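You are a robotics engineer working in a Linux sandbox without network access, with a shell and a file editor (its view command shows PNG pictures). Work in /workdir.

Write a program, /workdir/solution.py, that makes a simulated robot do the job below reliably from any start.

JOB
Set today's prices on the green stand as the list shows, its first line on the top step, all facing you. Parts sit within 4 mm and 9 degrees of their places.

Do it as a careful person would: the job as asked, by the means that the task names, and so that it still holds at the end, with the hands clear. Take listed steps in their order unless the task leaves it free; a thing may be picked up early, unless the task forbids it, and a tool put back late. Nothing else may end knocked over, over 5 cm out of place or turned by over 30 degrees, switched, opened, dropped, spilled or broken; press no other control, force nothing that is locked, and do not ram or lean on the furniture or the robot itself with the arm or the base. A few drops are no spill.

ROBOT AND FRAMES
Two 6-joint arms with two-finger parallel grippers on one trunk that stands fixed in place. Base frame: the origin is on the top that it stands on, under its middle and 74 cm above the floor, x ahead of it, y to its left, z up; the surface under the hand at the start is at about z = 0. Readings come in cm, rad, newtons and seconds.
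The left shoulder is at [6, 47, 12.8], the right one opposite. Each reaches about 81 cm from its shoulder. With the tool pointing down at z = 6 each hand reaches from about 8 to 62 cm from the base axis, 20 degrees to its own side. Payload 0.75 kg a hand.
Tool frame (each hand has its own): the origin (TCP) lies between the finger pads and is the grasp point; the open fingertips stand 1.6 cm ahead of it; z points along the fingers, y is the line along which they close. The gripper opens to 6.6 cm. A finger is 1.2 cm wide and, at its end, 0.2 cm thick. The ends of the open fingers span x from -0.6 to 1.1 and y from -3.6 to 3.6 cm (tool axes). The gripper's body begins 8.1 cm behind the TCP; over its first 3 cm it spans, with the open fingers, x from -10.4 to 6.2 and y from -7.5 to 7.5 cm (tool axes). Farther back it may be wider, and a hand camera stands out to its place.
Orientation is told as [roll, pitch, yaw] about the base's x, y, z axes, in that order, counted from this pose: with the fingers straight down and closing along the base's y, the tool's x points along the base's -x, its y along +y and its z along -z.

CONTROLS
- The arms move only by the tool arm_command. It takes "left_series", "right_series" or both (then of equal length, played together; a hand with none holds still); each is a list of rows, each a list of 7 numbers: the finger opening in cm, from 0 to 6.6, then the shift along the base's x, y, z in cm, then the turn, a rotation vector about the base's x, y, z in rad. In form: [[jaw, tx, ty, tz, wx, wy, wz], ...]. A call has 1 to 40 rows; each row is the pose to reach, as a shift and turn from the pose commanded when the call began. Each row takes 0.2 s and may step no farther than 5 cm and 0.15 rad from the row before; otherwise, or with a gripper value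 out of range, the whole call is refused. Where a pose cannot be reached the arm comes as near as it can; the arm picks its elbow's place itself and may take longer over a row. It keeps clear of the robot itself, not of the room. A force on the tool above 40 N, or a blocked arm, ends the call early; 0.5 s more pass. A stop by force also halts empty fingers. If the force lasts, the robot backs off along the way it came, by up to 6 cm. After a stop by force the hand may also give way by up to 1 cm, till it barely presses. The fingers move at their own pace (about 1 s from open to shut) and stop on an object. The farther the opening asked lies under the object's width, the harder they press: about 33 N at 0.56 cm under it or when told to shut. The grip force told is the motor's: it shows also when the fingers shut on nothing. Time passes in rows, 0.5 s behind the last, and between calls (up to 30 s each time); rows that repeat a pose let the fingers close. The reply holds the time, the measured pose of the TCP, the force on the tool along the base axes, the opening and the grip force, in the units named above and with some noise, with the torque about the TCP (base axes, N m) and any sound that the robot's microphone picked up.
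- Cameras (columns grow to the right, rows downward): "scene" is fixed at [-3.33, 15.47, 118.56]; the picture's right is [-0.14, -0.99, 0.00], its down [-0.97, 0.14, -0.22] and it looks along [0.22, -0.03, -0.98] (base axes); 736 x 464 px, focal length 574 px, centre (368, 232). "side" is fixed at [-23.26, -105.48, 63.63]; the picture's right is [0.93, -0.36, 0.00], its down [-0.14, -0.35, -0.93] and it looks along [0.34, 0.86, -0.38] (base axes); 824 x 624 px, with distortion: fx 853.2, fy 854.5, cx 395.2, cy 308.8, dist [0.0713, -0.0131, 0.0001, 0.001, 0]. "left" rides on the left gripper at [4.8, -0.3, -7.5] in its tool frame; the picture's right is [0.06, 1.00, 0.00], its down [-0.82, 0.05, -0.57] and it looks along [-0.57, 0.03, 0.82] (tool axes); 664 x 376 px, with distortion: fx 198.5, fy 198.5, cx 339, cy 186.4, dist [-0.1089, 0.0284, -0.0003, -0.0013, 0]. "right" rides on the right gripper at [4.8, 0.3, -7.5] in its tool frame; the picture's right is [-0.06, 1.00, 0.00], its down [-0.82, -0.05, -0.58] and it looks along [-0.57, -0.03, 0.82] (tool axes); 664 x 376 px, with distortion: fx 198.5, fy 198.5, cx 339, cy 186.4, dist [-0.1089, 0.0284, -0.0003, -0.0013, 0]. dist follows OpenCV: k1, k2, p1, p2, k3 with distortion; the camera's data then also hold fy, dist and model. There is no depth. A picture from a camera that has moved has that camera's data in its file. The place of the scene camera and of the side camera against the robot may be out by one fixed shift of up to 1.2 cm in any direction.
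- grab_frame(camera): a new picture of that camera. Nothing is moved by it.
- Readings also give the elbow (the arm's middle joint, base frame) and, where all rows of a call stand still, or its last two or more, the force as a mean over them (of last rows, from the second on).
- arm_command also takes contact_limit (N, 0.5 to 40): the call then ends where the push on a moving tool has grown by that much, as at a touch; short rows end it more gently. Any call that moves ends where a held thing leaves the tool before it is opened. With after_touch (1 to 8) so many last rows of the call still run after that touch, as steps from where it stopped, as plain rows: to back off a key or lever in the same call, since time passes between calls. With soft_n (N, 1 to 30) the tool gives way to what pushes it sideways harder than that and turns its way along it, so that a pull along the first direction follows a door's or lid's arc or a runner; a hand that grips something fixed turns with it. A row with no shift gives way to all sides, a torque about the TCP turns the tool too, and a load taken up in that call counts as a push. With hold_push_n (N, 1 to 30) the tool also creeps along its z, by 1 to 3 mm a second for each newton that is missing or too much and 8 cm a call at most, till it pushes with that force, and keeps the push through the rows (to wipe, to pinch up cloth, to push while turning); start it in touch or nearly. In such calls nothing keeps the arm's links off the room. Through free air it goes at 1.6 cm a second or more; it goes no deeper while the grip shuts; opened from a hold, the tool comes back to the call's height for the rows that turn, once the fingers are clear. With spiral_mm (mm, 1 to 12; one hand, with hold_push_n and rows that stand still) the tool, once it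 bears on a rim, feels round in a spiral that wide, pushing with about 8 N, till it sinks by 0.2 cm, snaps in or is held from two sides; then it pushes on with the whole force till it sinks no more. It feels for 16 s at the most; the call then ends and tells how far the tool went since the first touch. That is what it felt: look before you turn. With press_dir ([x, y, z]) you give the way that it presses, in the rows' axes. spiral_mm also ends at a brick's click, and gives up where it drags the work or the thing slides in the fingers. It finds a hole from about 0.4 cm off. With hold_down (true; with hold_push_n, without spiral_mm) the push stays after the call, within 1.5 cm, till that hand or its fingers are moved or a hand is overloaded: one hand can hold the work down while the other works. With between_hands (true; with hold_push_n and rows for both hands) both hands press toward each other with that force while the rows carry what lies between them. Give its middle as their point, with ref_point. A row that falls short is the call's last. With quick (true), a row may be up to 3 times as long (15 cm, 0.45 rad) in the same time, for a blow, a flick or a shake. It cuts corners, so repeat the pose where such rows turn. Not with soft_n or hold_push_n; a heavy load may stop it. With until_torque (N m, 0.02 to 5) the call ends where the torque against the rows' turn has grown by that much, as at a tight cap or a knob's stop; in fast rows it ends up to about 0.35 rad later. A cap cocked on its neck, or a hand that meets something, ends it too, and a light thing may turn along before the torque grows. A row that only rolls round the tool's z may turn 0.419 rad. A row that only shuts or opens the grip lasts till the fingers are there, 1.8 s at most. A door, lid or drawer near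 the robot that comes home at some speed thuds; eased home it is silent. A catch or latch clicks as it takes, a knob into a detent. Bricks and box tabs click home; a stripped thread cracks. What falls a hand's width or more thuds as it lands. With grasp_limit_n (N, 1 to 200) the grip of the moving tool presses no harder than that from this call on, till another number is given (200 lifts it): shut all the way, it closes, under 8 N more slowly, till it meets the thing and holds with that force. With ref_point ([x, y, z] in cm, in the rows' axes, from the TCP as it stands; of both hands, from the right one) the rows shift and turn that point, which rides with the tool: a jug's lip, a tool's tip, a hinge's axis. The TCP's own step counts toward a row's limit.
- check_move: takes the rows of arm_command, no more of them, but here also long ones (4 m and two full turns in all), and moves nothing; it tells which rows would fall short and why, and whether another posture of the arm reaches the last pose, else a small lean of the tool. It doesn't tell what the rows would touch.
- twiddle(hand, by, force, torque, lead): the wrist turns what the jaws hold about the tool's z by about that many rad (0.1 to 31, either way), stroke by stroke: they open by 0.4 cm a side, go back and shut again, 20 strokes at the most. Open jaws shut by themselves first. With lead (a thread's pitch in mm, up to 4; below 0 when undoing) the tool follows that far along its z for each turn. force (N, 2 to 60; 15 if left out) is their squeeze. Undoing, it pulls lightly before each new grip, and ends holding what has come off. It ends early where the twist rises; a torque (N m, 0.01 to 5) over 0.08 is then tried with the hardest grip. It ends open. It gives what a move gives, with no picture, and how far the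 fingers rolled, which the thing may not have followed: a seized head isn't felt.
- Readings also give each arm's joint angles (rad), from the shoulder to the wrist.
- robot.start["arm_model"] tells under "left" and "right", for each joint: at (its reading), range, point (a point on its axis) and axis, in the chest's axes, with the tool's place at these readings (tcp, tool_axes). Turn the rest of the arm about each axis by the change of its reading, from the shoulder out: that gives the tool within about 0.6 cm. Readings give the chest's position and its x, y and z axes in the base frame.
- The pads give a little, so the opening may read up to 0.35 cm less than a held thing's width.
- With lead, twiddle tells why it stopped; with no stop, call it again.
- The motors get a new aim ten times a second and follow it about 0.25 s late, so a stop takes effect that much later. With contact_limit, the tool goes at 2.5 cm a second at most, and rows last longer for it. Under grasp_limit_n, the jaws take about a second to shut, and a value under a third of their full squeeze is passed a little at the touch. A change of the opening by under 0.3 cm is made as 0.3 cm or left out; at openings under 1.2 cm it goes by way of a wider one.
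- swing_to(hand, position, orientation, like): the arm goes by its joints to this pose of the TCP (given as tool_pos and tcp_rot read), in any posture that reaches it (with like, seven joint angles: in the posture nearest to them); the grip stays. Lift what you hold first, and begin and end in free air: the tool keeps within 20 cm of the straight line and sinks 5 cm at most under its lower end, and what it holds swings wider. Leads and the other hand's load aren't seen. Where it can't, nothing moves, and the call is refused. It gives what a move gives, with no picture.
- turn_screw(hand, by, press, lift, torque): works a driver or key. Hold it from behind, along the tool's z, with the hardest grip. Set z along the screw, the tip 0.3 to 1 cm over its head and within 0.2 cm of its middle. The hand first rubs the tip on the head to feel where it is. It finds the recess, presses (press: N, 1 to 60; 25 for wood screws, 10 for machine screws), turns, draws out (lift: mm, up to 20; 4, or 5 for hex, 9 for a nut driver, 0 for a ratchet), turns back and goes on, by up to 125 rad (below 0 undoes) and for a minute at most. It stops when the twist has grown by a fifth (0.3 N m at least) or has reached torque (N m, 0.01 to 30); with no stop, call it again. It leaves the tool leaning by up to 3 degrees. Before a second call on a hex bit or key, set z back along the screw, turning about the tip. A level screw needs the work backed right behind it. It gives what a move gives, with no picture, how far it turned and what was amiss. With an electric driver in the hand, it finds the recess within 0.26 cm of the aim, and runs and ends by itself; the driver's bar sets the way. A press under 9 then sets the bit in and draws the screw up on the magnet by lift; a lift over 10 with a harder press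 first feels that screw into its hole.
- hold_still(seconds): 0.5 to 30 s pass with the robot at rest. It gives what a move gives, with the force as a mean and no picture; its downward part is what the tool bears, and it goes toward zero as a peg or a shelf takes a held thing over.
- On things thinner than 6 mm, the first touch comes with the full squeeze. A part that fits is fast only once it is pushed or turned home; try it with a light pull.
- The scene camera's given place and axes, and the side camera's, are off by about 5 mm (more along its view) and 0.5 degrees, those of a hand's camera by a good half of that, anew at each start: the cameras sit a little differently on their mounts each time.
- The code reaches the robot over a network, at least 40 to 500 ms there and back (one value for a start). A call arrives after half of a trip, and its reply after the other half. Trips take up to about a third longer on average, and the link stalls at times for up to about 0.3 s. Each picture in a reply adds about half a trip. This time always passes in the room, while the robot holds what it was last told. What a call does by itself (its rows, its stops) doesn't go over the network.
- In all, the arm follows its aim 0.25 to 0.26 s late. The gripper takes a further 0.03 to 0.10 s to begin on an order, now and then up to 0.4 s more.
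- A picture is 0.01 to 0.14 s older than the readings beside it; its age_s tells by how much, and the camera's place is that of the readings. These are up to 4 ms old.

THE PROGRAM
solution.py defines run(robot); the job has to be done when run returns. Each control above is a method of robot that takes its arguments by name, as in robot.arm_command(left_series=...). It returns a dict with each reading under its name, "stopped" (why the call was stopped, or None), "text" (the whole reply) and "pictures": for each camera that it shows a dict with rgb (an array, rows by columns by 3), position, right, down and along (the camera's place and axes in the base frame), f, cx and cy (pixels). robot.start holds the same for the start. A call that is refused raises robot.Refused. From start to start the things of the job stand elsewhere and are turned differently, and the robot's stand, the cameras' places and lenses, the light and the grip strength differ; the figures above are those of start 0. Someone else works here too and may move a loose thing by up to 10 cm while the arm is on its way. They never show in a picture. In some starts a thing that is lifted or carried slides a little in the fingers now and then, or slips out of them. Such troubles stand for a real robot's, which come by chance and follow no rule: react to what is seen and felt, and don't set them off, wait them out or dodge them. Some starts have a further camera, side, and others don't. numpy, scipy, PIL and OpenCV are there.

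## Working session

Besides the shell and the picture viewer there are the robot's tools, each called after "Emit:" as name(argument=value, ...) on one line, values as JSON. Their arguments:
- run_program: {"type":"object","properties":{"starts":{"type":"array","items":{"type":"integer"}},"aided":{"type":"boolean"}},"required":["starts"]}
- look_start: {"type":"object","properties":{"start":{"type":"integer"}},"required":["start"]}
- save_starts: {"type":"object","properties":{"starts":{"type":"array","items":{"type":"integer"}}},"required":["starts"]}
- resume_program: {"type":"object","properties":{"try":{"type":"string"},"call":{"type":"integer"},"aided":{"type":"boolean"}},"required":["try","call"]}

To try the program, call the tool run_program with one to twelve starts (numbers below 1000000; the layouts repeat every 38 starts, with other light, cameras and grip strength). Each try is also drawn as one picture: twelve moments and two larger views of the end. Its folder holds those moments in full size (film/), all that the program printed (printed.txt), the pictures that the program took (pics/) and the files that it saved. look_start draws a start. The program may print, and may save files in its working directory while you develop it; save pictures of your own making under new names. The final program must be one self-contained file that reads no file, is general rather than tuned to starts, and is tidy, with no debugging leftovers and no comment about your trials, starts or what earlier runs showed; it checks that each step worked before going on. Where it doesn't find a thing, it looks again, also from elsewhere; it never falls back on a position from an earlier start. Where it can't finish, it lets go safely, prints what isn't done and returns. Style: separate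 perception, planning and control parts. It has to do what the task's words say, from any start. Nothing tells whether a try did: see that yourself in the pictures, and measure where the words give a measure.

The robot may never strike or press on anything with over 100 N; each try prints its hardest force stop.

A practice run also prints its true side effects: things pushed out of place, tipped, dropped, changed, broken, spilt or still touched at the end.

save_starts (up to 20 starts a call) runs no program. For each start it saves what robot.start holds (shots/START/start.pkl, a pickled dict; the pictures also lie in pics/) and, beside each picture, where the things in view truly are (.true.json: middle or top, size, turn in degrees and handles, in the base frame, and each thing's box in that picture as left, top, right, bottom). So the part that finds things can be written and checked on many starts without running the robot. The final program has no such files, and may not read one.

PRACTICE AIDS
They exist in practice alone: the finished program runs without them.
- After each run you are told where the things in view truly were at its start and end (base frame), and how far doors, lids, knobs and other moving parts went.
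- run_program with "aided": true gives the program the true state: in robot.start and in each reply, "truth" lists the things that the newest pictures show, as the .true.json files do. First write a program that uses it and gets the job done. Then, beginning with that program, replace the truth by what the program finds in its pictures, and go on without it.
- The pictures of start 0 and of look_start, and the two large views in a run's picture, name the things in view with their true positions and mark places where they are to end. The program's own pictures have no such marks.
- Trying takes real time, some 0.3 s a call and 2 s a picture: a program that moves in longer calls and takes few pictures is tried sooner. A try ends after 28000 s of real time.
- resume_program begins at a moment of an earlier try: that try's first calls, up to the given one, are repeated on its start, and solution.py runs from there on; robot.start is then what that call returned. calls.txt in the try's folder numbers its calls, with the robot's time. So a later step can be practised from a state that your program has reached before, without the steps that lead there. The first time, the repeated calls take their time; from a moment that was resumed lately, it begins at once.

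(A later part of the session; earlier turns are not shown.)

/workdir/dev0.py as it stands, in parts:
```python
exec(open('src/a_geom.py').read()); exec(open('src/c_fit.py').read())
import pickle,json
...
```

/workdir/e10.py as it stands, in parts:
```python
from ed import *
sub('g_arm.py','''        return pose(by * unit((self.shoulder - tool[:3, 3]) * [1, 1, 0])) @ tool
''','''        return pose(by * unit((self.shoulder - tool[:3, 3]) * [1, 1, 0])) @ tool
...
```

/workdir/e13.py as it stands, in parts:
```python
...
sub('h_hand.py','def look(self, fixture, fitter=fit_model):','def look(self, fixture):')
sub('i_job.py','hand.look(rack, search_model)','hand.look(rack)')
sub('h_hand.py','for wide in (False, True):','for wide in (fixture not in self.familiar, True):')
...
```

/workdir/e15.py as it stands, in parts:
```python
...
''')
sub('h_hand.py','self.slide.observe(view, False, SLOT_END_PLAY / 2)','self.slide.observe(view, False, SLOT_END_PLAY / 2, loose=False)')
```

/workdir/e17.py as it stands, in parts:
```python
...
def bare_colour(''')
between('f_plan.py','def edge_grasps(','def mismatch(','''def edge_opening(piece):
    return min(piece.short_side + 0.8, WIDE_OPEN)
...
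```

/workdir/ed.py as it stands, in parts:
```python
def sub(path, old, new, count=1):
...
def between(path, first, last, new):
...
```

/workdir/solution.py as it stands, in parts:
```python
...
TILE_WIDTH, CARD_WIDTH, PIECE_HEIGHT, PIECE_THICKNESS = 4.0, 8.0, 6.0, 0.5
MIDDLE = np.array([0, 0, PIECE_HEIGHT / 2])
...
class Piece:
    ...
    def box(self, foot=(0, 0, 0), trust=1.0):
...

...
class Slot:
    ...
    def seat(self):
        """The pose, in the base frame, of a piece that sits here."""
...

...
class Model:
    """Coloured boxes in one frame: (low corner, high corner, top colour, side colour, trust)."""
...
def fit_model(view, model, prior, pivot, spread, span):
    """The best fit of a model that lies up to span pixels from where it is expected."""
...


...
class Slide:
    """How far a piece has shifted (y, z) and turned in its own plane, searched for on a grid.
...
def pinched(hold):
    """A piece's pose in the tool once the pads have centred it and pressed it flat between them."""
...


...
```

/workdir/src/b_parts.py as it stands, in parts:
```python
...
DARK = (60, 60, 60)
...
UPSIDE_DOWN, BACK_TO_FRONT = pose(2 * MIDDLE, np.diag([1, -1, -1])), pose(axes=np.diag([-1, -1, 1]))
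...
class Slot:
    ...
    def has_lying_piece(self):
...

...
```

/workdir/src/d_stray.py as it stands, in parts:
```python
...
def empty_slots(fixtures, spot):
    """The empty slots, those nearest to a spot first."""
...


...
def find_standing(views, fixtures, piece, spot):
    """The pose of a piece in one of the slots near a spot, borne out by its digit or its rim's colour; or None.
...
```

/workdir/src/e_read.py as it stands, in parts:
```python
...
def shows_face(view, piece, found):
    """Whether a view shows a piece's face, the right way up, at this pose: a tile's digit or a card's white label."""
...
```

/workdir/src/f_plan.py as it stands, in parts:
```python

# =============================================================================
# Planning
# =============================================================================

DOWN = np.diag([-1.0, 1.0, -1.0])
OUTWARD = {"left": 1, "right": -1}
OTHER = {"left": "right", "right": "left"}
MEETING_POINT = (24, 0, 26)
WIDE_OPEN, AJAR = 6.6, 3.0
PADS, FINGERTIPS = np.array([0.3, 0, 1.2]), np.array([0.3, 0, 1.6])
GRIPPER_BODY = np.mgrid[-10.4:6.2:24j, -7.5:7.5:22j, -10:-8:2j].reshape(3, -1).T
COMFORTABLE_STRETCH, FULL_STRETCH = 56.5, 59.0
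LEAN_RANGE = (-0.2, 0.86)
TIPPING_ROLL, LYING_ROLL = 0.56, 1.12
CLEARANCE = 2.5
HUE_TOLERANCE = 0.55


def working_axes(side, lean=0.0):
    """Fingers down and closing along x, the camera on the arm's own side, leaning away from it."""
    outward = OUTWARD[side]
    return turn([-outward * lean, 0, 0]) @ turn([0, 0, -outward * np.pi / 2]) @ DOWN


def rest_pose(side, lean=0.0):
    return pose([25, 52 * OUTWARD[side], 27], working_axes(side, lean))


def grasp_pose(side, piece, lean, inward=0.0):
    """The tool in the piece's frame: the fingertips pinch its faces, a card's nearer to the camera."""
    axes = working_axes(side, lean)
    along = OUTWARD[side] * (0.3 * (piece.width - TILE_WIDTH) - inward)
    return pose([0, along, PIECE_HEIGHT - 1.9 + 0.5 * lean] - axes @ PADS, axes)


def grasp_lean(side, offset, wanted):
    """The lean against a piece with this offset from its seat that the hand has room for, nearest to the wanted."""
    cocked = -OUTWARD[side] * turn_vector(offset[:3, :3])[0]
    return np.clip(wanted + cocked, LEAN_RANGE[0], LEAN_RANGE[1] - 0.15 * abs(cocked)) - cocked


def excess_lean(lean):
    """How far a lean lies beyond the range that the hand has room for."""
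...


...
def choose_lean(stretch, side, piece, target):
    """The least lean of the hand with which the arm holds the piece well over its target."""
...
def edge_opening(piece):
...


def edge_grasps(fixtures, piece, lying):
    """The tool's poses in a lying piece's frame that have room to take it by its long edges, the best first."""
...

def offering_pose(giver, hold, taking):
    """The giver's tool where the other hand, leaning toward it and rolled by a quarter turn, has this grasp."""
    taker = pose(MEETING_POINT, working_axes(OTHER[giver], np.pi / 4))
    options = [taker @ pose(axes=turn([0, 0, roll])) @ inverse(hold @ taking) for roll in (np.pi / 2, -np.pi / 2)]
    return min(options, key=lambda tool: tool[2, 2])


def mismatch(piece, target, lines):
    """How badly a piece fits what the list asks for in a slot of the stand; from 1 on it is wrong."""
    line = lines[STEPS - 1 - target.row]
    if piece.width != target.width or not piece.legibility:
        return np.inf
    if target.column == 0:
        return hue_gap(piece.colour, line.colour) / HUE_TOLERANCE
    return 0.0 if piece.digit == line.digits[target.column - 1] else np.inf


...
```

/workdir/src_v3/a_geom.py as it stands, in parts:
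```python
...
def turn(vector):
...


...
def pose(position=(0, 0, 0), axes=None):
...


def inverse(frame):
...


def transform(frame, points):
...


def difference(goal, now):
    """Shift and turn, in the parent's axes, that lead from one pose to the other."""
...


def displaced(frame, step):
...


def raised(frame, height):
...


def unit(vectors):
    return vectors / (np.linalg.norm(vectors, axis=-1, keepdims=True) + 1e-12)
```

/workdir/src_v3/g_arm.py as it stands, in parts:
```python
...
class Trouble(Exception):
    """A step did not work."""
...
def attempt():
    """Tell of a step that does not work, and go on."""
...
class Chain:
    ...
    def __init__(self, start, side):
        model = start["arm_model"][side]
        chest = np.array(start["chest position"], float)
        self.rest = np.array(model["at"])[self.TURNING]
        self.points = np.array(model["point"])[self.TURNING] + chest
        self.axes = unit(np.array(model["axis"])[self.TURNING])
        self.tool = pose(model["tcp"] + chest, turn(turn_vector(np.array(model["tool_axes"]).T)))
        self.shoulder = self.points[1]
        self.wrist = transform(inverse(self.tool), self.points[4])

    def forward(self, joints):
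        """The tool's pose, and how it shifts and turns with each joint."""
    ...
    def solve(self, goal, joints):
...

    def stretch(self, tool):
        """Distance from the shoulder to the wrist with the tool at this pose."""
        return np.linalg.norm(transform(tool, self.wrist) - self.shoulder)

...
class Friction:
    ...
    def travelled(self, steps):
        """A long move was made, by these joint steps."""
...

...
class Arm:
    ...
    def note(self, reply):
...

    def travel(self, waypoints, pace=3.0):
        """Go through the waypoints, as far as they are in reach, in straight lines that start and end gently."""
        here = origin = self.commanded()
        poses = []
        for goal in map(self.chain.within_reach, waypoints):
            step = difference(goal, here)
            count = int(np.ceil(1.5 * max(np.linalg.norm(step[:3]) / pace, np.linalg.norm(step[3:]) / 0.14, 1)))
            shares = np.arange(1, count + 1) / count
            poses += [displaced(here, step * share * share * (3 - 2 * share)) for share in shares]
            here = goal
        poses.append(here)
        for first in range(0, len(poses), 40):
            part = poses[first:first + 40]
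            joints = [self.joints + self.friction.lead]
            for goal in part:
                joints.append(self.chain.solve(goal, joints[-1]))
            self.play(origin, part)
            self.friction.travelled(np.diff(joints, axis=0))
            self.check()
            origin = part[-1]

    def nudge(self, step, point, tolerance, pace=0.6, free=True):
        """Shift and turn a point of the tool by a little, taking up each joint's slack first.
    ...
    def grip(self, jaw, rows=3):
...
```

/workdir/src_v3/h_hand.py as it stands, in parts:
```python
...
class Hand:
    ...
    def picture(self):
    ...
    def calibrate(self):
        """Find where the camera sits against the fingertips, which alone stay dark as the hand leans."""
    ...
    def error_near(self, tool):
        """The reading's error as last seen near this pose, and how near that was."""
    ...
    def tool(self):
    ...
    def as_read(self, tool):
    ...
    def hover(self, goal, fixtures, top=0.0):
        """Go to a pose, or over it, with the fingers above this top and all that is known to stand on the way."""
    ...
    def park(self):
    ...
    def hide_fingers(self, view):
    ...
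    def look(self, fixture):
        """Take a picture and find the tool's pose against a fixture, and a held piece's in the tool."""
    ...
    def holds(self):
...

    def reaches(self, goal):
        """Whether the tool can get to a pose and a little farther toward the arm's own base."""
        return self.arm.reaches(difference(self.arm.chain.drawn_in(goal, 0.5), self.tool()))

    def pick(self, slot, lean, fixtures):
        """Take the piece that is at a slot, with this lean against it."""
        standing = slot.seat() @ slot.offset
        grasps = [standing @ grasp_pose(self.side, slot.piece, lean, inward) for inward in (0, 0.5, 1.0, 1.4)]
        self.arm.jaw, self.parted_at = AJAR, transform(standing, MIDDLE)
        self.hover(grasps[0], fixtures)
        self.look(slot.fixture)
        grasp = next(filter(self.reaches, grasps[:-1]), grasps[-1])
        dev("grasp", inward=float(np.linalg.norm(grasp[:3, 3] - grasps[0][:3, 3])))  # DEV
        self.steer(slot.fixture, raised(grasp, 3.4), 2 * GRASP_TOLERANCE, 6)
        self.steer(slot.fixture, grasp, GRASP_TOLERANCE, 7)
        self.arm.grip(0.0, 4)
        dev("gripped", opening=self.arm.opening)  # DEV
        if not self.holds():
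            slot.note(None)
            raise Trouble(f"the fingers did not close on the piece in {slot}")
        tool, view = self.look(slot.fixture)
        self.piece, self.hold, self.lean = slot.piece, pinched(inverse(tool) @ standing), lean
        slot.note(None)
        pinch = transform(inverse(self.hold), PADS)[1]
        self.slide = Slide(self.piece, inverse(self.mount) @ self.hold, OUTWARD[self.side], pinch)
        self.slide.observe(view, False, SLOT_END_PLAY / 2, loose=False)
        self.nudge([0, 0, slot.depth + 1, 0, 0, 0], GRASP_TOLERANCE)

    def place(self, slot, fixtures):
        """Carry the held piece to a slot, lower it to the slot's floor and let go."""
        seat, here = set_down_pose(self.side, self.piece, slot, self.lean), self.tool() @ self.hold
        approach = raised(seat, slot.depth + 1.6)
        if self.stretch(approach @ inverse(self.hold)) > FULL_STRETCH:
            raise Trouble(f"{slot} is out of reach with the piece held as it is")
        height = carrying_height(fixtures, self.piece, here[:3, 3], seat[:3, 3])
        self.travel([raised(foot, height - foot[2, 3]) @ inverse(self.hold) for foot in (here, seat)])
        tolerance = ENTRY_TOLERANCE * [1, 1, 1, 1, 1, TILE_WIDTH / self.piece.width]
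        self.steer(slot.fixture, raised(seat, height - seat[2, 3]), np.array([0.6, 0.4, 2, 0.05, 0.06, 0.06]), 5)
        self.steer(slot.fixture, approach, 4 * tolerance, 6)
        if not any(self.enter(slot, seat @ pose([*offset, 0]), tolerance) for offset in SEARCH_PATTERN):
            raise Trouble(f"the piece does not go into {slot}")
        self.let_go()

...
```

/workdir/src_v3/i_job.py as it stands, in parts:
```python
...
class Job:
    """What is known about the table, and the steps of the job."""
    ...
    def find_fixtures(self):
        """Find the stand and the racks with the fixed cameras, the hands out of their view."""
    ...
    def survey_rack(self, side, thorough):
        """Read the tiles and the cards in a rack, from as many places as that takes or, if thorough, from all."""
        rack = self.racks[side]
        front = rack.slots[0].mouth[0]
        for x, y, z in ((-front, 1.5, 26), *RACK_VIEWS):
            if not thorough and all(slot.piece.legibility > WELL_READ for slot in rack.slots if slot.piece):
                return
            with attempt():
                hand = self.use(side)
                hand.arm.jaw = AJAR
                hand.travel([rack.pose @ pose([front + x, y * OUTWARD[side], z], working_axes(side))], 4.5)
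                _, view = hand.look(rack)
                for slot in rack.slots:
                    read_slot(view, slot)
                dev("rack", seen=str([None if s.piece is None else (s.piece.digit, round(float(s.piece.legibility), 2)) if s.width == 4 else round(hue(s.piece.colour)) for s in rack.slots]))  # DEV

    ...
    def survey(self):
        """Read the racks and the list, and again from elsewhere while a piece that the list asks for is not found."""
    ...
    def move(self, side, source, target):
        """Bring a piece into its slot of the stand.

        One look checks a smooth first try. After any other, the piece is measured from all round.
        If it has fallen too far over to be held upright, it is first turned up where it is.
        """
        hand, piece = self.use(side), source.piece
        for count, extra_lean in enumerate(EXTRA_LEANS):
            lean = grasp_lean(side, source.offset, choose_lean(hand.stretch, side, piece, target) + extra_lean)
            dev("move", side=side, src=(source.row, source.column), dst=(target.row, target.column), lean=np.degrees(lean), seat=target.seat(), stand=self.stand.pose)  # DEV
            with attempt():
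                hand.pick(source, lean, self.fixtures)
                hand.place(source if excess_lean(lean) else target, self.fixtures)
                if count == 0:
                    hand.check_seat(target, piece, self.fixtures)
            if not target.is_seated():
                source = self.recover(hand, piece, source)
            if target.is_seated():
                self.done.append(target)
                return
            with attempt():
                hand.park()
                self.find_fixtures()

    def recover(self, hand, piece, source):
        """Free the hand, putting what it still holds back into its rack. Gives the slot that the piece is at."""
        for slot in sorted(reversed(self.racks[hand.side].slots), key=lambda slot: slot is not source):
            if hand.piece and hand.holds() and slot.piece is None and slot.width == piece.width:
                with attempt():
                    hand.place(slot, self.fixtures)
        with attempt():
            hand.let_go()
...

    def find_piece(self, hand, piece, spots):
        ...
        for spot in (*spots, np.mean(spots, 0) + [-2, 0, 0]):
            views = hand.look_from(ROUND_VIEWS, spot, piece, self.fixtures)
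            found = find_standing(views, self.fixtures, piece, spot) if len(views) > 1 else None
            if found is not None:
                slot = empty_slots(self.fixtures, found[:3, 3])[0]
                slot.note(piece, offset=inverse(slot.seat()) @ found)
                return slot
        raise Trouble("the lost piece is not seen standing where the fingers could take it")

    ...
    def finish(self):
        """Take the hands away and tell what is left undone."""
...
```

```bash
cd /workdir && cat > e18.py <<'E'
from ed import *
sub('g_arm.py','''        self.points = np.array(model["point"])''','''        self.ranges = np.array(model["range"])[self.TURNING]
        self.points = np.array(model["point"])''')
sub('g_arm.py','''    def stretch(self, tool):
        """Distance''','''    def follow(self, goal, joints):
        """The joints at the end of the straight way to a pose, as if they had no limits."""
        here = self.forward(joints)[0]
        for share in (0.25, 0.5, 0.75, 1):
            joints = self.solve(displaced(here, share * difference(goal, here)), joints)
        return joints

    def unwinding(self, waypoints, joints):
        """The waypoints, with one more wherever the wrist has to roll the long way round."""
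        for goal in waypoints:
            here, joints = self.forward(joints)[0], self.follow(goal, joints)
            if abs(joints[5]) > np.pi:
                joints = wrapped(joints)
                yield displaced(here, difference(goal, here) / 2) @ pose(axes=turn([0, 0, np.pi]))
            yield goal

    def suits(self, tool, joints):
        """Whether the arm has some play left at this pose."""
        joints, (low, high) = wrapped(self.follow(tool, joints)), self.ranges.T
        return self.stretch(tool) < FULL_STRETCH - 1 and np.all((low + 0.2 < joints) & (joints < high - 0.2))

    def stretch(self, tool):
        """Distance''')
sub('g_arm.py','for goal in map(self.chain.within_reach, waypoints):','for goal in self.chain.unwinding(map(self.chain.within_reach, waypoints), self.joints):')
sub('a_geom.py','def unit(vectors):','''def wrapped(angles):
    return (angles + np.pi) % (2 * np.pi) - np.pi


def unit(vectors):''')
open('src/d_stray.py','a').write('''

def fit_piece(view, piece, expected, span):
    """The pose of a piece whose face or back a view shows up to span pixels from where it is expected; or None."""
    model, spread = Model([piece.box()], 0.15, DARK), np.array([1, 1, 1, 0.08, 0.08, 0.08]) * span / 24
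    fit = fit_model(view, model, inverse(view.pose) @ expected, MIDDLE, spread, span)
    dev("loose", model=model, fit=fit, count=fit.count, share=fit.share, found=view.pose @ fit.placed, jump=difference(view.pose @ fit.placed @ pose(MIDDLE), expected @ pose(MIDDLE)), eye=view.pose, expected=expected, span=span, piece=piece, hidden=np.packbits(view.hidden))  # DEV
    return view.pose @ fit.placed if fit.share > 0.4 else None


def righting_flip(piece, sightings):
    """The half turn, if any, that makes the poses in these sightings the piece's true ones; None if none shows it."""
    flips = [end @ face for end in (np.eye(4), UPSIDE_DOWN) for face in (np.eye(4), BACK_TO_FRONT)]
    votes = [sum(shows_face(view, piece, found @ flip) for view, found in sightings) for flip in flips]
    return flips[np.argmax(votes)] if max(votes) > sum(votes) / 2 else None
''')
sub('h_hand.py','''        self.piece, self.hold, self.lean = slot.piece, pinched(inverse(tool) @ standing), lean
        slot.note(None)
        pinch = transform(inverse(self.hold), PADS)[1]
        self.slide = Slide(self.piece, inverse(self.mount) @ self.hold, OUTWARD[self.side], pinch)
''','''        self.note_hold(slot.piece, inverse(tool) @ standing, lean)
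        slot.note(None)
''')
sub('h_hand.py','''    def place(self, slot, fixtures):''','''    def note_hold(self, piece, hold, lean):
        self.piece, self.hold, self.lean = piece, pinched(hold), lean
        pinch = transform(inverse(self.hold), PADS)[1]
        self.slide = Slide(piece, inverse(self.mount) @ self.hold, OUTWARD[self.side], pinch)

    def place(self, slot, fixtures):''')
sub('h_hand.py','''    def reaches(self, goal):
        """Whether the tool can''','''    def approach(self, piece, found, stations):
        """Bring the tool to these poses against a loose piece, one by one. Gives each view with the piece's pose."""
        sightings = []
        for station, tolerance in stations:
            for count in range(7):
                view = self.picture()
                self.hide_fingers(view)
                self.errors.append((self.arm.reading, self.error_near(self.arm.reading)[0]))
                view.pose = self.tool() @ self.mount
                found = fit_piece(view, piece, found, 12 if sightings else 44)
                if found is None:
                    raise Trouble(f"the {self.side} camera does not find the loose piece")
                sightings.append((view, found))
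                error = difference(found @ station, self.tool())
                dev("steer", error=error, at=self.tool(), held=False)  # DEV
                if np.all(np.abs(error) < tolerance * (1 + 0.15 * count)):
                    break
                self.nudge(error, tolerance)
            else:
                raise Trouble(f"the {self.side} hand does not get to its place at the loose piece")
        return sightings

    def reaches(self, goal):
        """Whether the tool can''')
open('src/h_over.py','w').write('''

# =============================================================================
# Control: both hands stand a lying piece up
# =============================================================================

LOOSE_TOLERANCE = np.array([0.13, 0.13, 0.2, 0.04, 0.04, 0.03])
ROUGH_TOLERANCE = np.array([0.6, 0.6, 0.6, 0.08, 0.08, 0.08])


class HandOver:
    """One hand lifts a lying piece by its long edges and offers it; the other takes it by its faces."""

    def __init__(self, giver, taker, piece, lean, fixtures):
        self.giver, self.taker, self.piece, self.lean, self.fixtures = giver, taker, piece, lean, fixtures
        self.taking = grasp_pose(taker.side, piece, lean, inward=0.4 * (TILE_WIDTH - piece.width))
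        self.hold = self.lifted_from = None

    def do(self, lying, grasp):
        """Leaves the piece upright in the taker's fingers or, failing that, where it lay."""
        try:
            flip = righting_flip(self.piece, self.lift(lying, grasp))
            if flip is None:
                flip = righting_flip(self.piece, self.offer(BACK_TO_FRONT, 1))
            if flip is None:
                raise Trouble("the face of the loose piece is not to be seen")
            self.take(self.offer(flip, 3)[-1][1])
        except Trouble:
            self.put_back()
            raise
        self.giver.arm.grip(WIDE_OPEN)
        self.giver.travel([self.giver.tool() @ pose([0, 0, -10]), rest_pose(self.giver.side)])
        self.taker.travel([pose(MEETING_POINT, working_axes(self.taker.side, self.lean))])

    def is_held(self):
        return abs(self.giver.arm.opening - self.piece.short_side + 0.15) < 0.35

    def check_held(self):
        dev("edge", opening=self.giver.arm.opening)  # DEV
        if not self.is_held():
            raise Trouble(f"the {self.giver.side} hand does not hold the loose piece")

    def lift(self, lying, grasp):
        """Pick the piece up. Gives the sightings on the way to it."""
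        giver = self.giver
        stations = [(grasp @ pose([0, 0, -6]), ROUGH_TOLERANCE), (grasp @ pose([0, 0, -3]), 2 * LOOSE_TOLERANCE),
                    (grasp @ pose([0, 0, -1]), LOOSE_TOLERANCE)]
        self.taker.park()
        giver.arm.jaw = edge_opening(self.piece)
        giver.hover(lying @ stations[0][0], self.fixtures, lying[2, 3] + PIECE_HEIGHT)
        giver.look(empty_slots(self.fixtures, lying[:3, 3])[0].fixture)
        sightings = giver.approach(self.piece, lying, stations)
        lying = sightings[-1][1]
        giver.nudge(difference(lying @ grasp @ pose([0, 0, 0.1]), giver.tool()), LOOSE_TOLERANCE, pace=0.4, free=False)
        giver.arm.grip(0.0, 4)
        self.hold, self.lifted_from = inverse(giver.tool()) @ lying, giver.tool()
        self.check_held()
        giver.travel([self.lifted_from @ pose([0, 0, -5])], 1.5)
        return sightings

    def offer(self, flip, steps):
        """Hold the piece out, its pose taken as flipped so. Gives the taker's sightings, so many steps toward it."""
        giver, taker = self.giver, self.taker
        self.hold = self.hold @ flip
        taker.arm.jaw = AJAR
        taker.park()
        options = offering_poses(giver.side, self.hold, self.taking)
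        giver.hover(next(filter(giver.suits, options), options[0]), self.fixtures, MEETING_POINT[2] - 10)
        self.check_held()
        away = np.sign((self.hold @ self.taking)[2, 1])
        stations = [(self.taking @ pose([-2.5, 10 * away, -5]), 3 * ROUGH_TOLERANCE),
                    (self.taking @ pose([-1, 5 * away, -4.5]), ROUGH_TOLERANCE),
                    (self.taking @ pose([0, 2.5 * away, -3.5]), ROUGH_TOLERANCE / 2)]
        taker.travel([giver.tool() @ self.hold @ stations[0][0]])
        return taker.approach(self.piece, giver.tool() @ self.hold, stations[:steps])

    def take(self, offered):
        taker = self.taker
        for back in (3.5, 0, 0):
            taker.nudge(difference(offered @ self.taking @ pose([0, 0, -back]), taker.tool()), LOOSE_TOLERANCE)
        hold = inverse(taker.tool()) @ offered
        taker.arm.grip(0.0, 4)
        taker.picture(), self.giver.picture()  # DEV
        if not taker.holds():
            raise Trouble(f"the {taker.side} fingers did not close on the loose piece")
        taker.note_hold(self.piece, hold, self.lean)

    def put_back(self):
        giver, taker = self.giver, self.taker
        taker.arm.grip(AJAR)
        taker.travel([taker.tool() @ pose([0, 0, -4])])
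        taker.park()
        if self.is_held():
            giver.hover(self.lifted_from @ pose([0, 0, -5]), self.fixtures, MEETING_POINT[2] - 10)
            giver.travel([self.lifted_from @ pose([0, 0, -5])])
            for back in (2, 0.4):
                giver.nudge(difference(self.lifted_from @ pose([0, 0, -back]), giver.tool()), LOOSE_TOLERANCE)
        giver.arm.grip(edge_opening(self.piece))
        giver.travel([giver.tool() @ pose([0, 0, -4])])
        giver.park()
''')
sub('h_hand.py','''    def travel(self, waypoints, pace=3.0):''','''    def suits(self, tool):
        return self.arm.chain.suits(self.as_read(tool), self.arm.joints)

    def travel(self, waypoints, pace=3.0):''')
between('f_plan.py','def offering_pose(','def mismatch(','''def offering_poses(giver, hold, taking):
    """Poses of the giver's tool at which the other hand, leaning toward it and rolled aside, has this grasp."""
    taker = pose(axes=working_axes(OTHER[giver], np.pi / 4))
    options = [taker @ pose(axes=turn([0, 0, roll])) @ inverse(hold @ taking) for roll in (np.pi / 2, -np.pi / 2)]
    from_above = min(options, key=lambda tool: tool[2, 2])
    return [pose(MEETING_POINT, turn([0, 0, yaw * OUTWARD[giver]])) @ from_above for yaw in (0, 0.15, -0.15, 0.3)]


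''')
sub('i_job.py','''            with attempt():
                hand.pick(source, lean, self.fixtures)
                hand.place(source if excess_lean(lean) else target, self.fixtures)
''','''            with attempt():
                if source.has_lying_piece():
                    hand = self.stand_up(source, target, count)
                else:
                    hand.pick(source, lean, self.fixtures)
                hand.place(source if excess_lean(hand.lean) else target, self.fixtures)
''')
sub('i_job.py','''            lean = grasp_lean(side, source.offset, choose_lean(hand.stretch, side, piece, target) + extra_lean)
''','''            wanted = choose_lean(hand.stretch, hand.side, piece, target) + extra_lean
            lean = grasp_lean(hand.side, source.offset, wanted)
''')
sub('i_job.py','''    def recover(self, hand, piece, source):''','''    def stand_up(self, slot, target, count):
        """Pass the piece that lies at a slot from one hand to the other. Gives the hand that then holds it."""
        piece, lying = slot.piece, slot.seat() @ slot.offset
        slot.note(None)
        for grasp, giver in itertools.product(edge_grasps(self.fixtures, piece, lying), self.hands.values()):
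            taker = self.hands[OTHER[giver.side]]
            lean = choose_lean(taker.stretch, taker.side, piece, target) + 0.1
            giver.parted_at = taker.parted_at = transform(lying, MIDDLE)
            if (giver.suits(lying @ grasp) and giver.suits(lying @ grasp @ pose([0, 0, -10]))
                    and taker.suits(raised(target.seat(), 5) @ grasp_pose(taker.side, piece, lean))):
                dev("standup", giver=giver.side, lean=lean, tool=lying @ grasp, at=(lying @ grasp)[:3, 3], z=(lying @ grasp)[:3, 2])  # DEV
                HandOver(giver, taker, piece, min(lean, LEAN_RANGE[1]), self.fixtures).do(lying, grasp)
                return taker
        raise Trouble("the lost piece lies where the fingers have no room to take it")

    def recover(self, hand, piece, source):''')
sub('i_job.py','''            found = find_standing(views, self.fixtures, piece, spot) if len(views) > 1 else None
            if found is not None:
                slot = empty_slots(self.fixtures, found[:3, 3])[0]
                slot.note(piece, offset=inverse(slot.seat()) @ found)
                return slot
        raise Trouble("the lost piece is not seen standing where the fingers could take it")''','''            for search in (find_standing, find_lying):
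                found = search(views, self.fixtures, piece, spot) if len(views) > 1 else None
                if found is not None:
                    slot = empty_slots(self.fixtures, found[:3, 3])[0]
                    slot.note(piece, offset=inverse(slot.seat()) @ found)
                    return slot
        raise Trouble("the lost piece is not to be seen")''')
E
python e18.py && ls src && cat > exp/drop3.py <<'E'

def _exp(robot):
    job = Job(robot); rng = np.random.default_rng(int(abs(robot.start["left_tool_pos"][0]) * 1000 + abs(robot.start["right_tool_pos"][1]) * 100) + int(robot.start["pictures"]["scene"]["rgb"].sum() % 1000))
    job.find_fixtures()
    for hand in job.hands.values(): hand.calibrate()
    job.survey()
    plan = job.plan(); first = int(rng.choice(FIRST)); ups = 0
    def arm_drop(hand):
        place = hand.place
        def place2(slot, fixtures):
            del hand.place
            j0 = hand.arm.joints
            def play(origin, poses):
                del hand.arm.play
                rows = [[0.0] + difference(goal, origin).tolist() for goal in poses]
                lift = next(i for i, r in enumerate(rows) if r[3] > max(q[3] for q in rows) - 0.5)
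                k = min(lift + int(rng.choice([2, 2, 3, 3, 4, 4, 5, 6, 8])), len(rows) - 2)
                for r in rows[k:k + 4]: r[0] = 1.3
                rows += [[0.0] + rows[-1][1:]] * 2
                hand.arm.note(robot.arm_command(**{hand.side + "_series": rows[:40]}))
                hand.arm.friction.travelled([hand.arm.joints - j0])
                dev("DROP", k=k - lift, of=len(rows) - lift)
            hand.arm.play = play
            place(slot, fixtures)
        hand.place = place2
    for count, (side, source, target) in enumerate(plan):
        if count >= first and (ONLY is None or source.piece.width == ONLY): arm_drop(job.hands[side])
        n = len(_LOG)
        with attempt(): job.move(side, source, target)
        ups += any(k == "standup" for k, _ in _LOG[n:])
        if target not in job.done or ups >= UPS: break
    job.finish()
_run = _exp
_print = print
def print(*a):
    if "Not done" not in a[0]: _print(*a)
E
cat > mkexp.sh <<'E'
cat src/[a-z]_*.py exp/drop3.py > solution.py; echo "$1" >> solution.py
E
sh mkexp.sh "FIRST, ONLY, UPS = [0], None, 1" && python -c "import solution"
```

```text
a_geom.py
b_parts.py
c_fit.py
d_find.py
d_piece.py
d_stray.py
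e_read.py
f_plan.py
g_arm.py
h_hand.py
h_over.py
i_job.py
z_dev.py
```

Emit:
run_program(starts=[0,1,2,3], aided=true)

```text
start 0: the program ran to its end; ended at 469 s after 193 calls; force stops 0; side effects: none; picture: runs/031_start0/film.png
truly, at the start (base frame, cm): tomato card middle [26.2, 38.5, 5.7], turned -90.0 degrees; number one tile middle [21.0, 31.5, 4.5], turned -90.0 degrees; number two tile middle [15.8, -16.5, 3.3], turned -90.0 degrees; number five tile middle [21.0, 26.5, 4.5], turned -90.0 degrees; aubergine card middle [26.2, -28.5, 5.7], turned -90.0 degrees; number one tile middle [21.0, -16.5, 4.5], turned -90.0 degrees; number four tile middle [15.8, 31.5, 3.3], turned -90.0 degrees; number zero tile middle [15.8, 26.5, 3.3], turned -90.0 degrees; carrot card middle [21.0, 38.5, 4.5], turned -90.0 degrees; number zero tile middle [15.8, -21.5, 3.3], turned -90.0 degrees; number seven tile middle [31.4, -21.5, 6.9], turned -90.0 degrees; number five tile middle [26.2, -16.5, 5.7], turned -90.0 degrees; lime card middle [21.0, -28.5, 4.5], turned -90.0 degrees; number zero tile middle [26.2, -21.5, 5.7], turned -90.0 degrees; number eight tile middle [26.2, 31.5, 5.7], turned -90.0 degrees; number zero tile middle [31.4, -16.5, 6.9], turned -90.0 degrees
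truly, at the end (base frame, cm): tomato card middle [26.2, 38.5, 5.7], turned -90.0 degrees; number one tile middle [21.0, 31.5, 4.5], turned -90.0 degrees; number two tile middle [15.8, -16.5, 3.3], turned -90.0 degrees; number five tile middle [21.0, 26.5, 4.5], turned -90.0 degrees; aubergine card middle [26.2, -28.5, 5.7], turned -90.0 degrees; number one tile middle [21.0, -16.5, 4.5], turned -90.0 degrees; number four tile middle [15.8, 31.5, 3.3], turned -90.0 degrees; number zero tile middle [15.8, 26.5, 3.3], turned -90.0 degrees; carrot card middle [21.0, 38.5, 4.5], turned -90.0 degrees; number zero tile middle [15.4, -21.5, 3.3], turned -90.0 degrees; number seven tile middle [31.4, -21.5, 6.9], turned -90.0 degrees; number five tile middle [26.2, -16.5, 5.7], turned -90.0 degrees; lime card middle [18.4, -26.2, 4.0], turned -85.0 degrees; number zero tile middle [26.2, -21.5, 5.7], turned -90.0 degrees; number eight tile middle [26.2, 31.5, 5.7], turned -90.0 degrees; number zero tile middle [31.4, -16.5, 6.9], turned -90.0 degrees
A step failed: the piece has left the right hand.
A step failed: the lost piece lies where the fingers have no room to take it.
A step failed: the lost piece lies where the fingers have no room to take it.
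A step failed: the lost piece lies where the fingers have no room to take it.
A step failed: the lost piece lies where the fingers have no room to take it.
A step failed: the lost piece lies where the fingers have no room to take it.
A step failed: the lost piece lies where the fingers have no room to take it.
cpu 178

start 1: the program ran to its end; ended at 350 s after 162 calls; force stops 1, the hardest at 40 N; side effects: none; picture: runs/031_start1/film.png
truly, at the start (base frame, cm): tomato card middle [26.2, 43.5, 5.7], turned -90.0 degrees; number one tile middle [21.0, 36.5, 4.5], turned -90.0 degrees; number two tile middle [15.8, -11.5, 3.3], turned -90.0 degrees; number five tile middle [21.0, 31.5, 4.5], turned -90.0 degrees; aubergine card middle [26.2, -23.5, 5.7], turned -90.0 degrees; number one tile middle [21.0, -11.5, 4.5], turned -90.0 degrees; number four tile middle [15.8, 36.5, 3.3], turned -90.0 degrees; number zero tile middle [15.8, 31.5, 3.3], turned -90.0 degrees; carrot card middle [21.0, 43.5, 4.5], turned -90.0 degrees; number zero tile middle [15.8, -16.5, 3.3], turned -90.0 degrees; number seven tile middle [31.4, -16.5, 6.9], turned -90.0 degrees; number five tile middle [26.2, -11.5, 5.7], turned -90.0 degrees; lime card middle [21.0, -23.5, 4.5], turned -90.0 degrees; number zero tile middle [26.2, -16.5, 5.7], turned -90.0 degrees; number eight tile middle [26.2, 36.5, 5.7], turned -90.0 degrees; number zero tile middle [31.4, -11.5, 6.9], turned -90.0 degrees
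truly, at the end (base frame, cm): tomato card middle [26.2, 43.5, 5.7], turned -90.0 degrees; number one tile middle [21.0, 36.5, 4.5], turned -90.0 degrees; number two tile middle [15.8, -11.5, 3.3], turned -90.0 degrees; number five tile middle [21.0, 31.5, 4.5], turned -90.0 degrees; aubergine card middle [26.2, -23.5, 5.7], turned -90.0 degrees; number one tile middle [21.0, -11.4, 4.5], turned -90.0 degrees; number four tile middle [15.8, 36.5, 3.3], turned -90.0 degrees; number zero tile middle [15.8, 31.5, 3.3], turned -90.0 degrees; carrot card middle [21.0, 43.5, 4.5], turned -90.0 degrees; number zero tile middle [15.8, -16.5, 3.3], turned -90.0 degrees; number seven tile middle [31.4, -16.5, 6.9], turned -90.0 degrees; number five tile middle [26.2, -11.5, 5.7], turned -90.0 degrees; lime card middle [20.0, -24.4, 2.9], turned -94.0 degrees; number zero tile middle [26.2, -16.5, 5.7], turned -90.0 degrees; number eight tile middle [26.2, 36.5, 5.7], turned -90.0 degrees; number zero tile middle [31.4, -11.5, 6.9], turned -90.0 degrees
A step failed: the piece has left the right hand.
A step failed: the right arm was stopped: stopped in row 4 (right hand): the force on the tool passed its limit at 40 N (the readings are from after the stop); the commanded pose is now the measured one.
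A step failed: the lost piece lies where the fingers have no room to take it.
A step failed: the lost piece lies where the fingers have no room to take it.
A step failed: the lost piece lies where the fingers have no room to take it.
A step failed: the lost piece lies where the fingers have no room to take it.
A step failed: the lost piece lies where the fingers have no room to take it.
cpu 129

start 2: the program ran to its end; ended at 390 s after 206 calls; force stops 0; side effects: none; picture: runs/031_start2/film.png
truly, at the start (base frame, cm): tomato card middle [26.2, 38.5, 5.7], turned -90.0 degrees; number one tile middle [21.0, 31.5, 4.5], turned -90.0 degrees; number two tile middle [15.8, -16.5, 3.3], turned -90.0 degrees; number five tile middle [21.0, 26.5, 4.5], turned -90.0 degrees; aubergine card middle [26.2, -28.5, 5.7], turned -90.0 degrees; number one tile middle [21.0, -16.5, 4.5], turned -90.0 degrees; number four tile middle [15.8, 31.5, 3.3], turned -90.0 degrees; number zero tile middle [15.8, 26.5, 3.3], turned -90.0 degrees; carrot card middle [21.0, 38.5, 4.5], turned -90.0 degrees; number zero tile middle [15.8, -21.5, 3.3], turned -90.0 degrees; number seven tile middle [31.4, -21.5, 6.9], turned -90.0 degrees; number five tile middle [26.2, -16.5, 5.7], turned -90.0 degrees; lime card middle [21.0, -28.5, 4.5], turned -90.0 degrees; number zero tile middle [26.2, -21.5, 5.7], turned -90.0 degrees; number eight tile middle [26.2, 31.5, 5.7], turned -90.0 degrees; number zero tile middle [31.4, -16.5, 6.9], turned -90.0 degrees
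truly, at the end (base frame, cm): tomato card middle [26.2, 38.5, 5.7], turned -90.0 degrees; number one tile middle [21.0, 31.5, 4.5], turned -90.0 degrees; number two tile middle [15.8, -16.5, 3.3], turned -90.0 degrees; number five tile middle [21.0, 26.5, 4.5], turned -90.0 degrees; aubergine card middle [26.2, -28.5, 5.7], turned -90.0 degrees; number one tile middle [21.5, -18.0, 5.0], turned -96.0 degrees; number four tile middle [15.8, 31.5, 3.3], turned -90.0 degrees; number zero tile middle [15.8, 26.5, 3.3], turned -90.0 degrees; carrot card middle [21.0, 38.5, 4.5], turned -90.0 degrees; number zero tile middle [15.8, -21.5, 3.3], turned -90.0 degrees; number seven tile middle [31.4, -21.5, 6.9], turned -90.0 degrees; number five tile middle [26.6, -16.5, 5.7], turned -90.0 degrees; lime card middle [16.2, 13.5, 3.4], turned -90.0 degrees; number zero tile middle [22.7, -12.6, 2.8], turned 7.0 degrees; number eight tile middle [26.2, 31.5, 5.7], turned -90.0 degrees; number zero tile middle [31.4, -16.5, 6.9], turned -90.0 degrees
A step failed: the piece has left the right hand.
A step failed: the piece has left the right hand.
A step failed: the right camera does not find the loose piece.
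A step failed: the lost piece is not to be seen.
cpu 110

start 3: the program ran to its end; ended at 924 s after 397 calls; force stops 1, the hardest at 49 N; side effects: none; picture: runs/031_start3/film.png
truly, at the start (base frame, cm): tomato card middle [26.2, 38.5, 5.7], turned -90.0 degrees; number one tile middle [21.0, 31.5, 4.5], turned -90.0 degrees; number two tile middle [15.8, -16.5, 3.3], turned -90.0 degrees; number five tile middle [21.0, 26.5, 4.5], turned -90.0 degrees; aubergine card middle [26.2, -28.5, 5.7], turned -90.0 degrees; number one tile middle [21.0, -16.5, 4.5], turned -90.0 degrees; number four tile middle [15.8, 31.5, 3.3], turned -90.0 degrees; number zero tile middle [15.8, 26.5, 3.3], turned -90.0 degrees; carrot card middle [21.0, 38.5, 4.5], turned -90.0 degrees; number zero tile middle [15.8, -21.5, 3.3], turned -90.0 degrees; number seven tile middle [31.4, -21.5, 6.9], turned -90.0 degrees; number five tile middle [26.2, -16.5, 5.7], turned -90.0 degrees; lime card middle [21.0, -28.5, 4.5], turned -90.0 degrees; number zero tile middle [26.2, -21.5, 5.7], turned -90.0 degrees; number eight tile middle [26.2, 31.5, 5.7], turned -90.0 degrees; number zero tile middle [31.4, -16.5, 6.9], turned -90.0 degrees
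truly, at the end (base frame, cm): tomato card middle [26.2, 38.5, 5.7], turned -90.0 degrees; number one tile middle [21.0, 31.5, 4.5], turned -90.0 degrees; number two tile middle [15.8, -16.5, 3.3], turned -90.0 degrees; number five tile middle [21.0, 26.5, 4.5], turned -90.0 degrees; aubergine card middle [26.2, -28.5, 5.7], turned -90.0 degrees; number one tile middle [20.4, -17.4, 2.9], turned -94.0 degrees; number four tile middle [15.8, 31.5, 3.3], turned -90.0 degrees; number zero tile middle [15.8, 26.5, 3.3], turned -90.0 degrees; carrot card middle [21.0, 38.5, 4.5], turned -90.0 degrees; number zero tile middle [15.8, -21.5, 3.3], turned -90.0 degrees; number seven tile middle [31.4, -21.5, 6.9], turned -90.0 degrees; number five tile middle [26.6, -16.4, 5.7], turned -90.0 degrees; lime card middle [16.2, 13.6, 3.4], turned -90.0 degrees; number zero tile middle [24.3, -20.7, 4.1], turned -91.0 degrees; number eight tile middle [26.2, 31.5, 5.7], turned -90.0 degrees; number zero tile middle [31.4, -16.5, 6.9], turned -90.0 degrees
A step failed: the piece has left the right hand.
A step failed: the piece has left the right hand.
A step failed: the left camera does not find the loose piece.
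A step failed: the right arm was stopped: stopped in row 6 (right hand): the held thing left the tool; the commanded pose is now the measured one.
A step failed: the left camera does not find the loose piece.
A step failed: the face of the loose piece is not to be seen.
A step failed: the face of the loose piece is not to be seen.
A step failed: the face of the loose piece is not to be seen.
cpu 163
```

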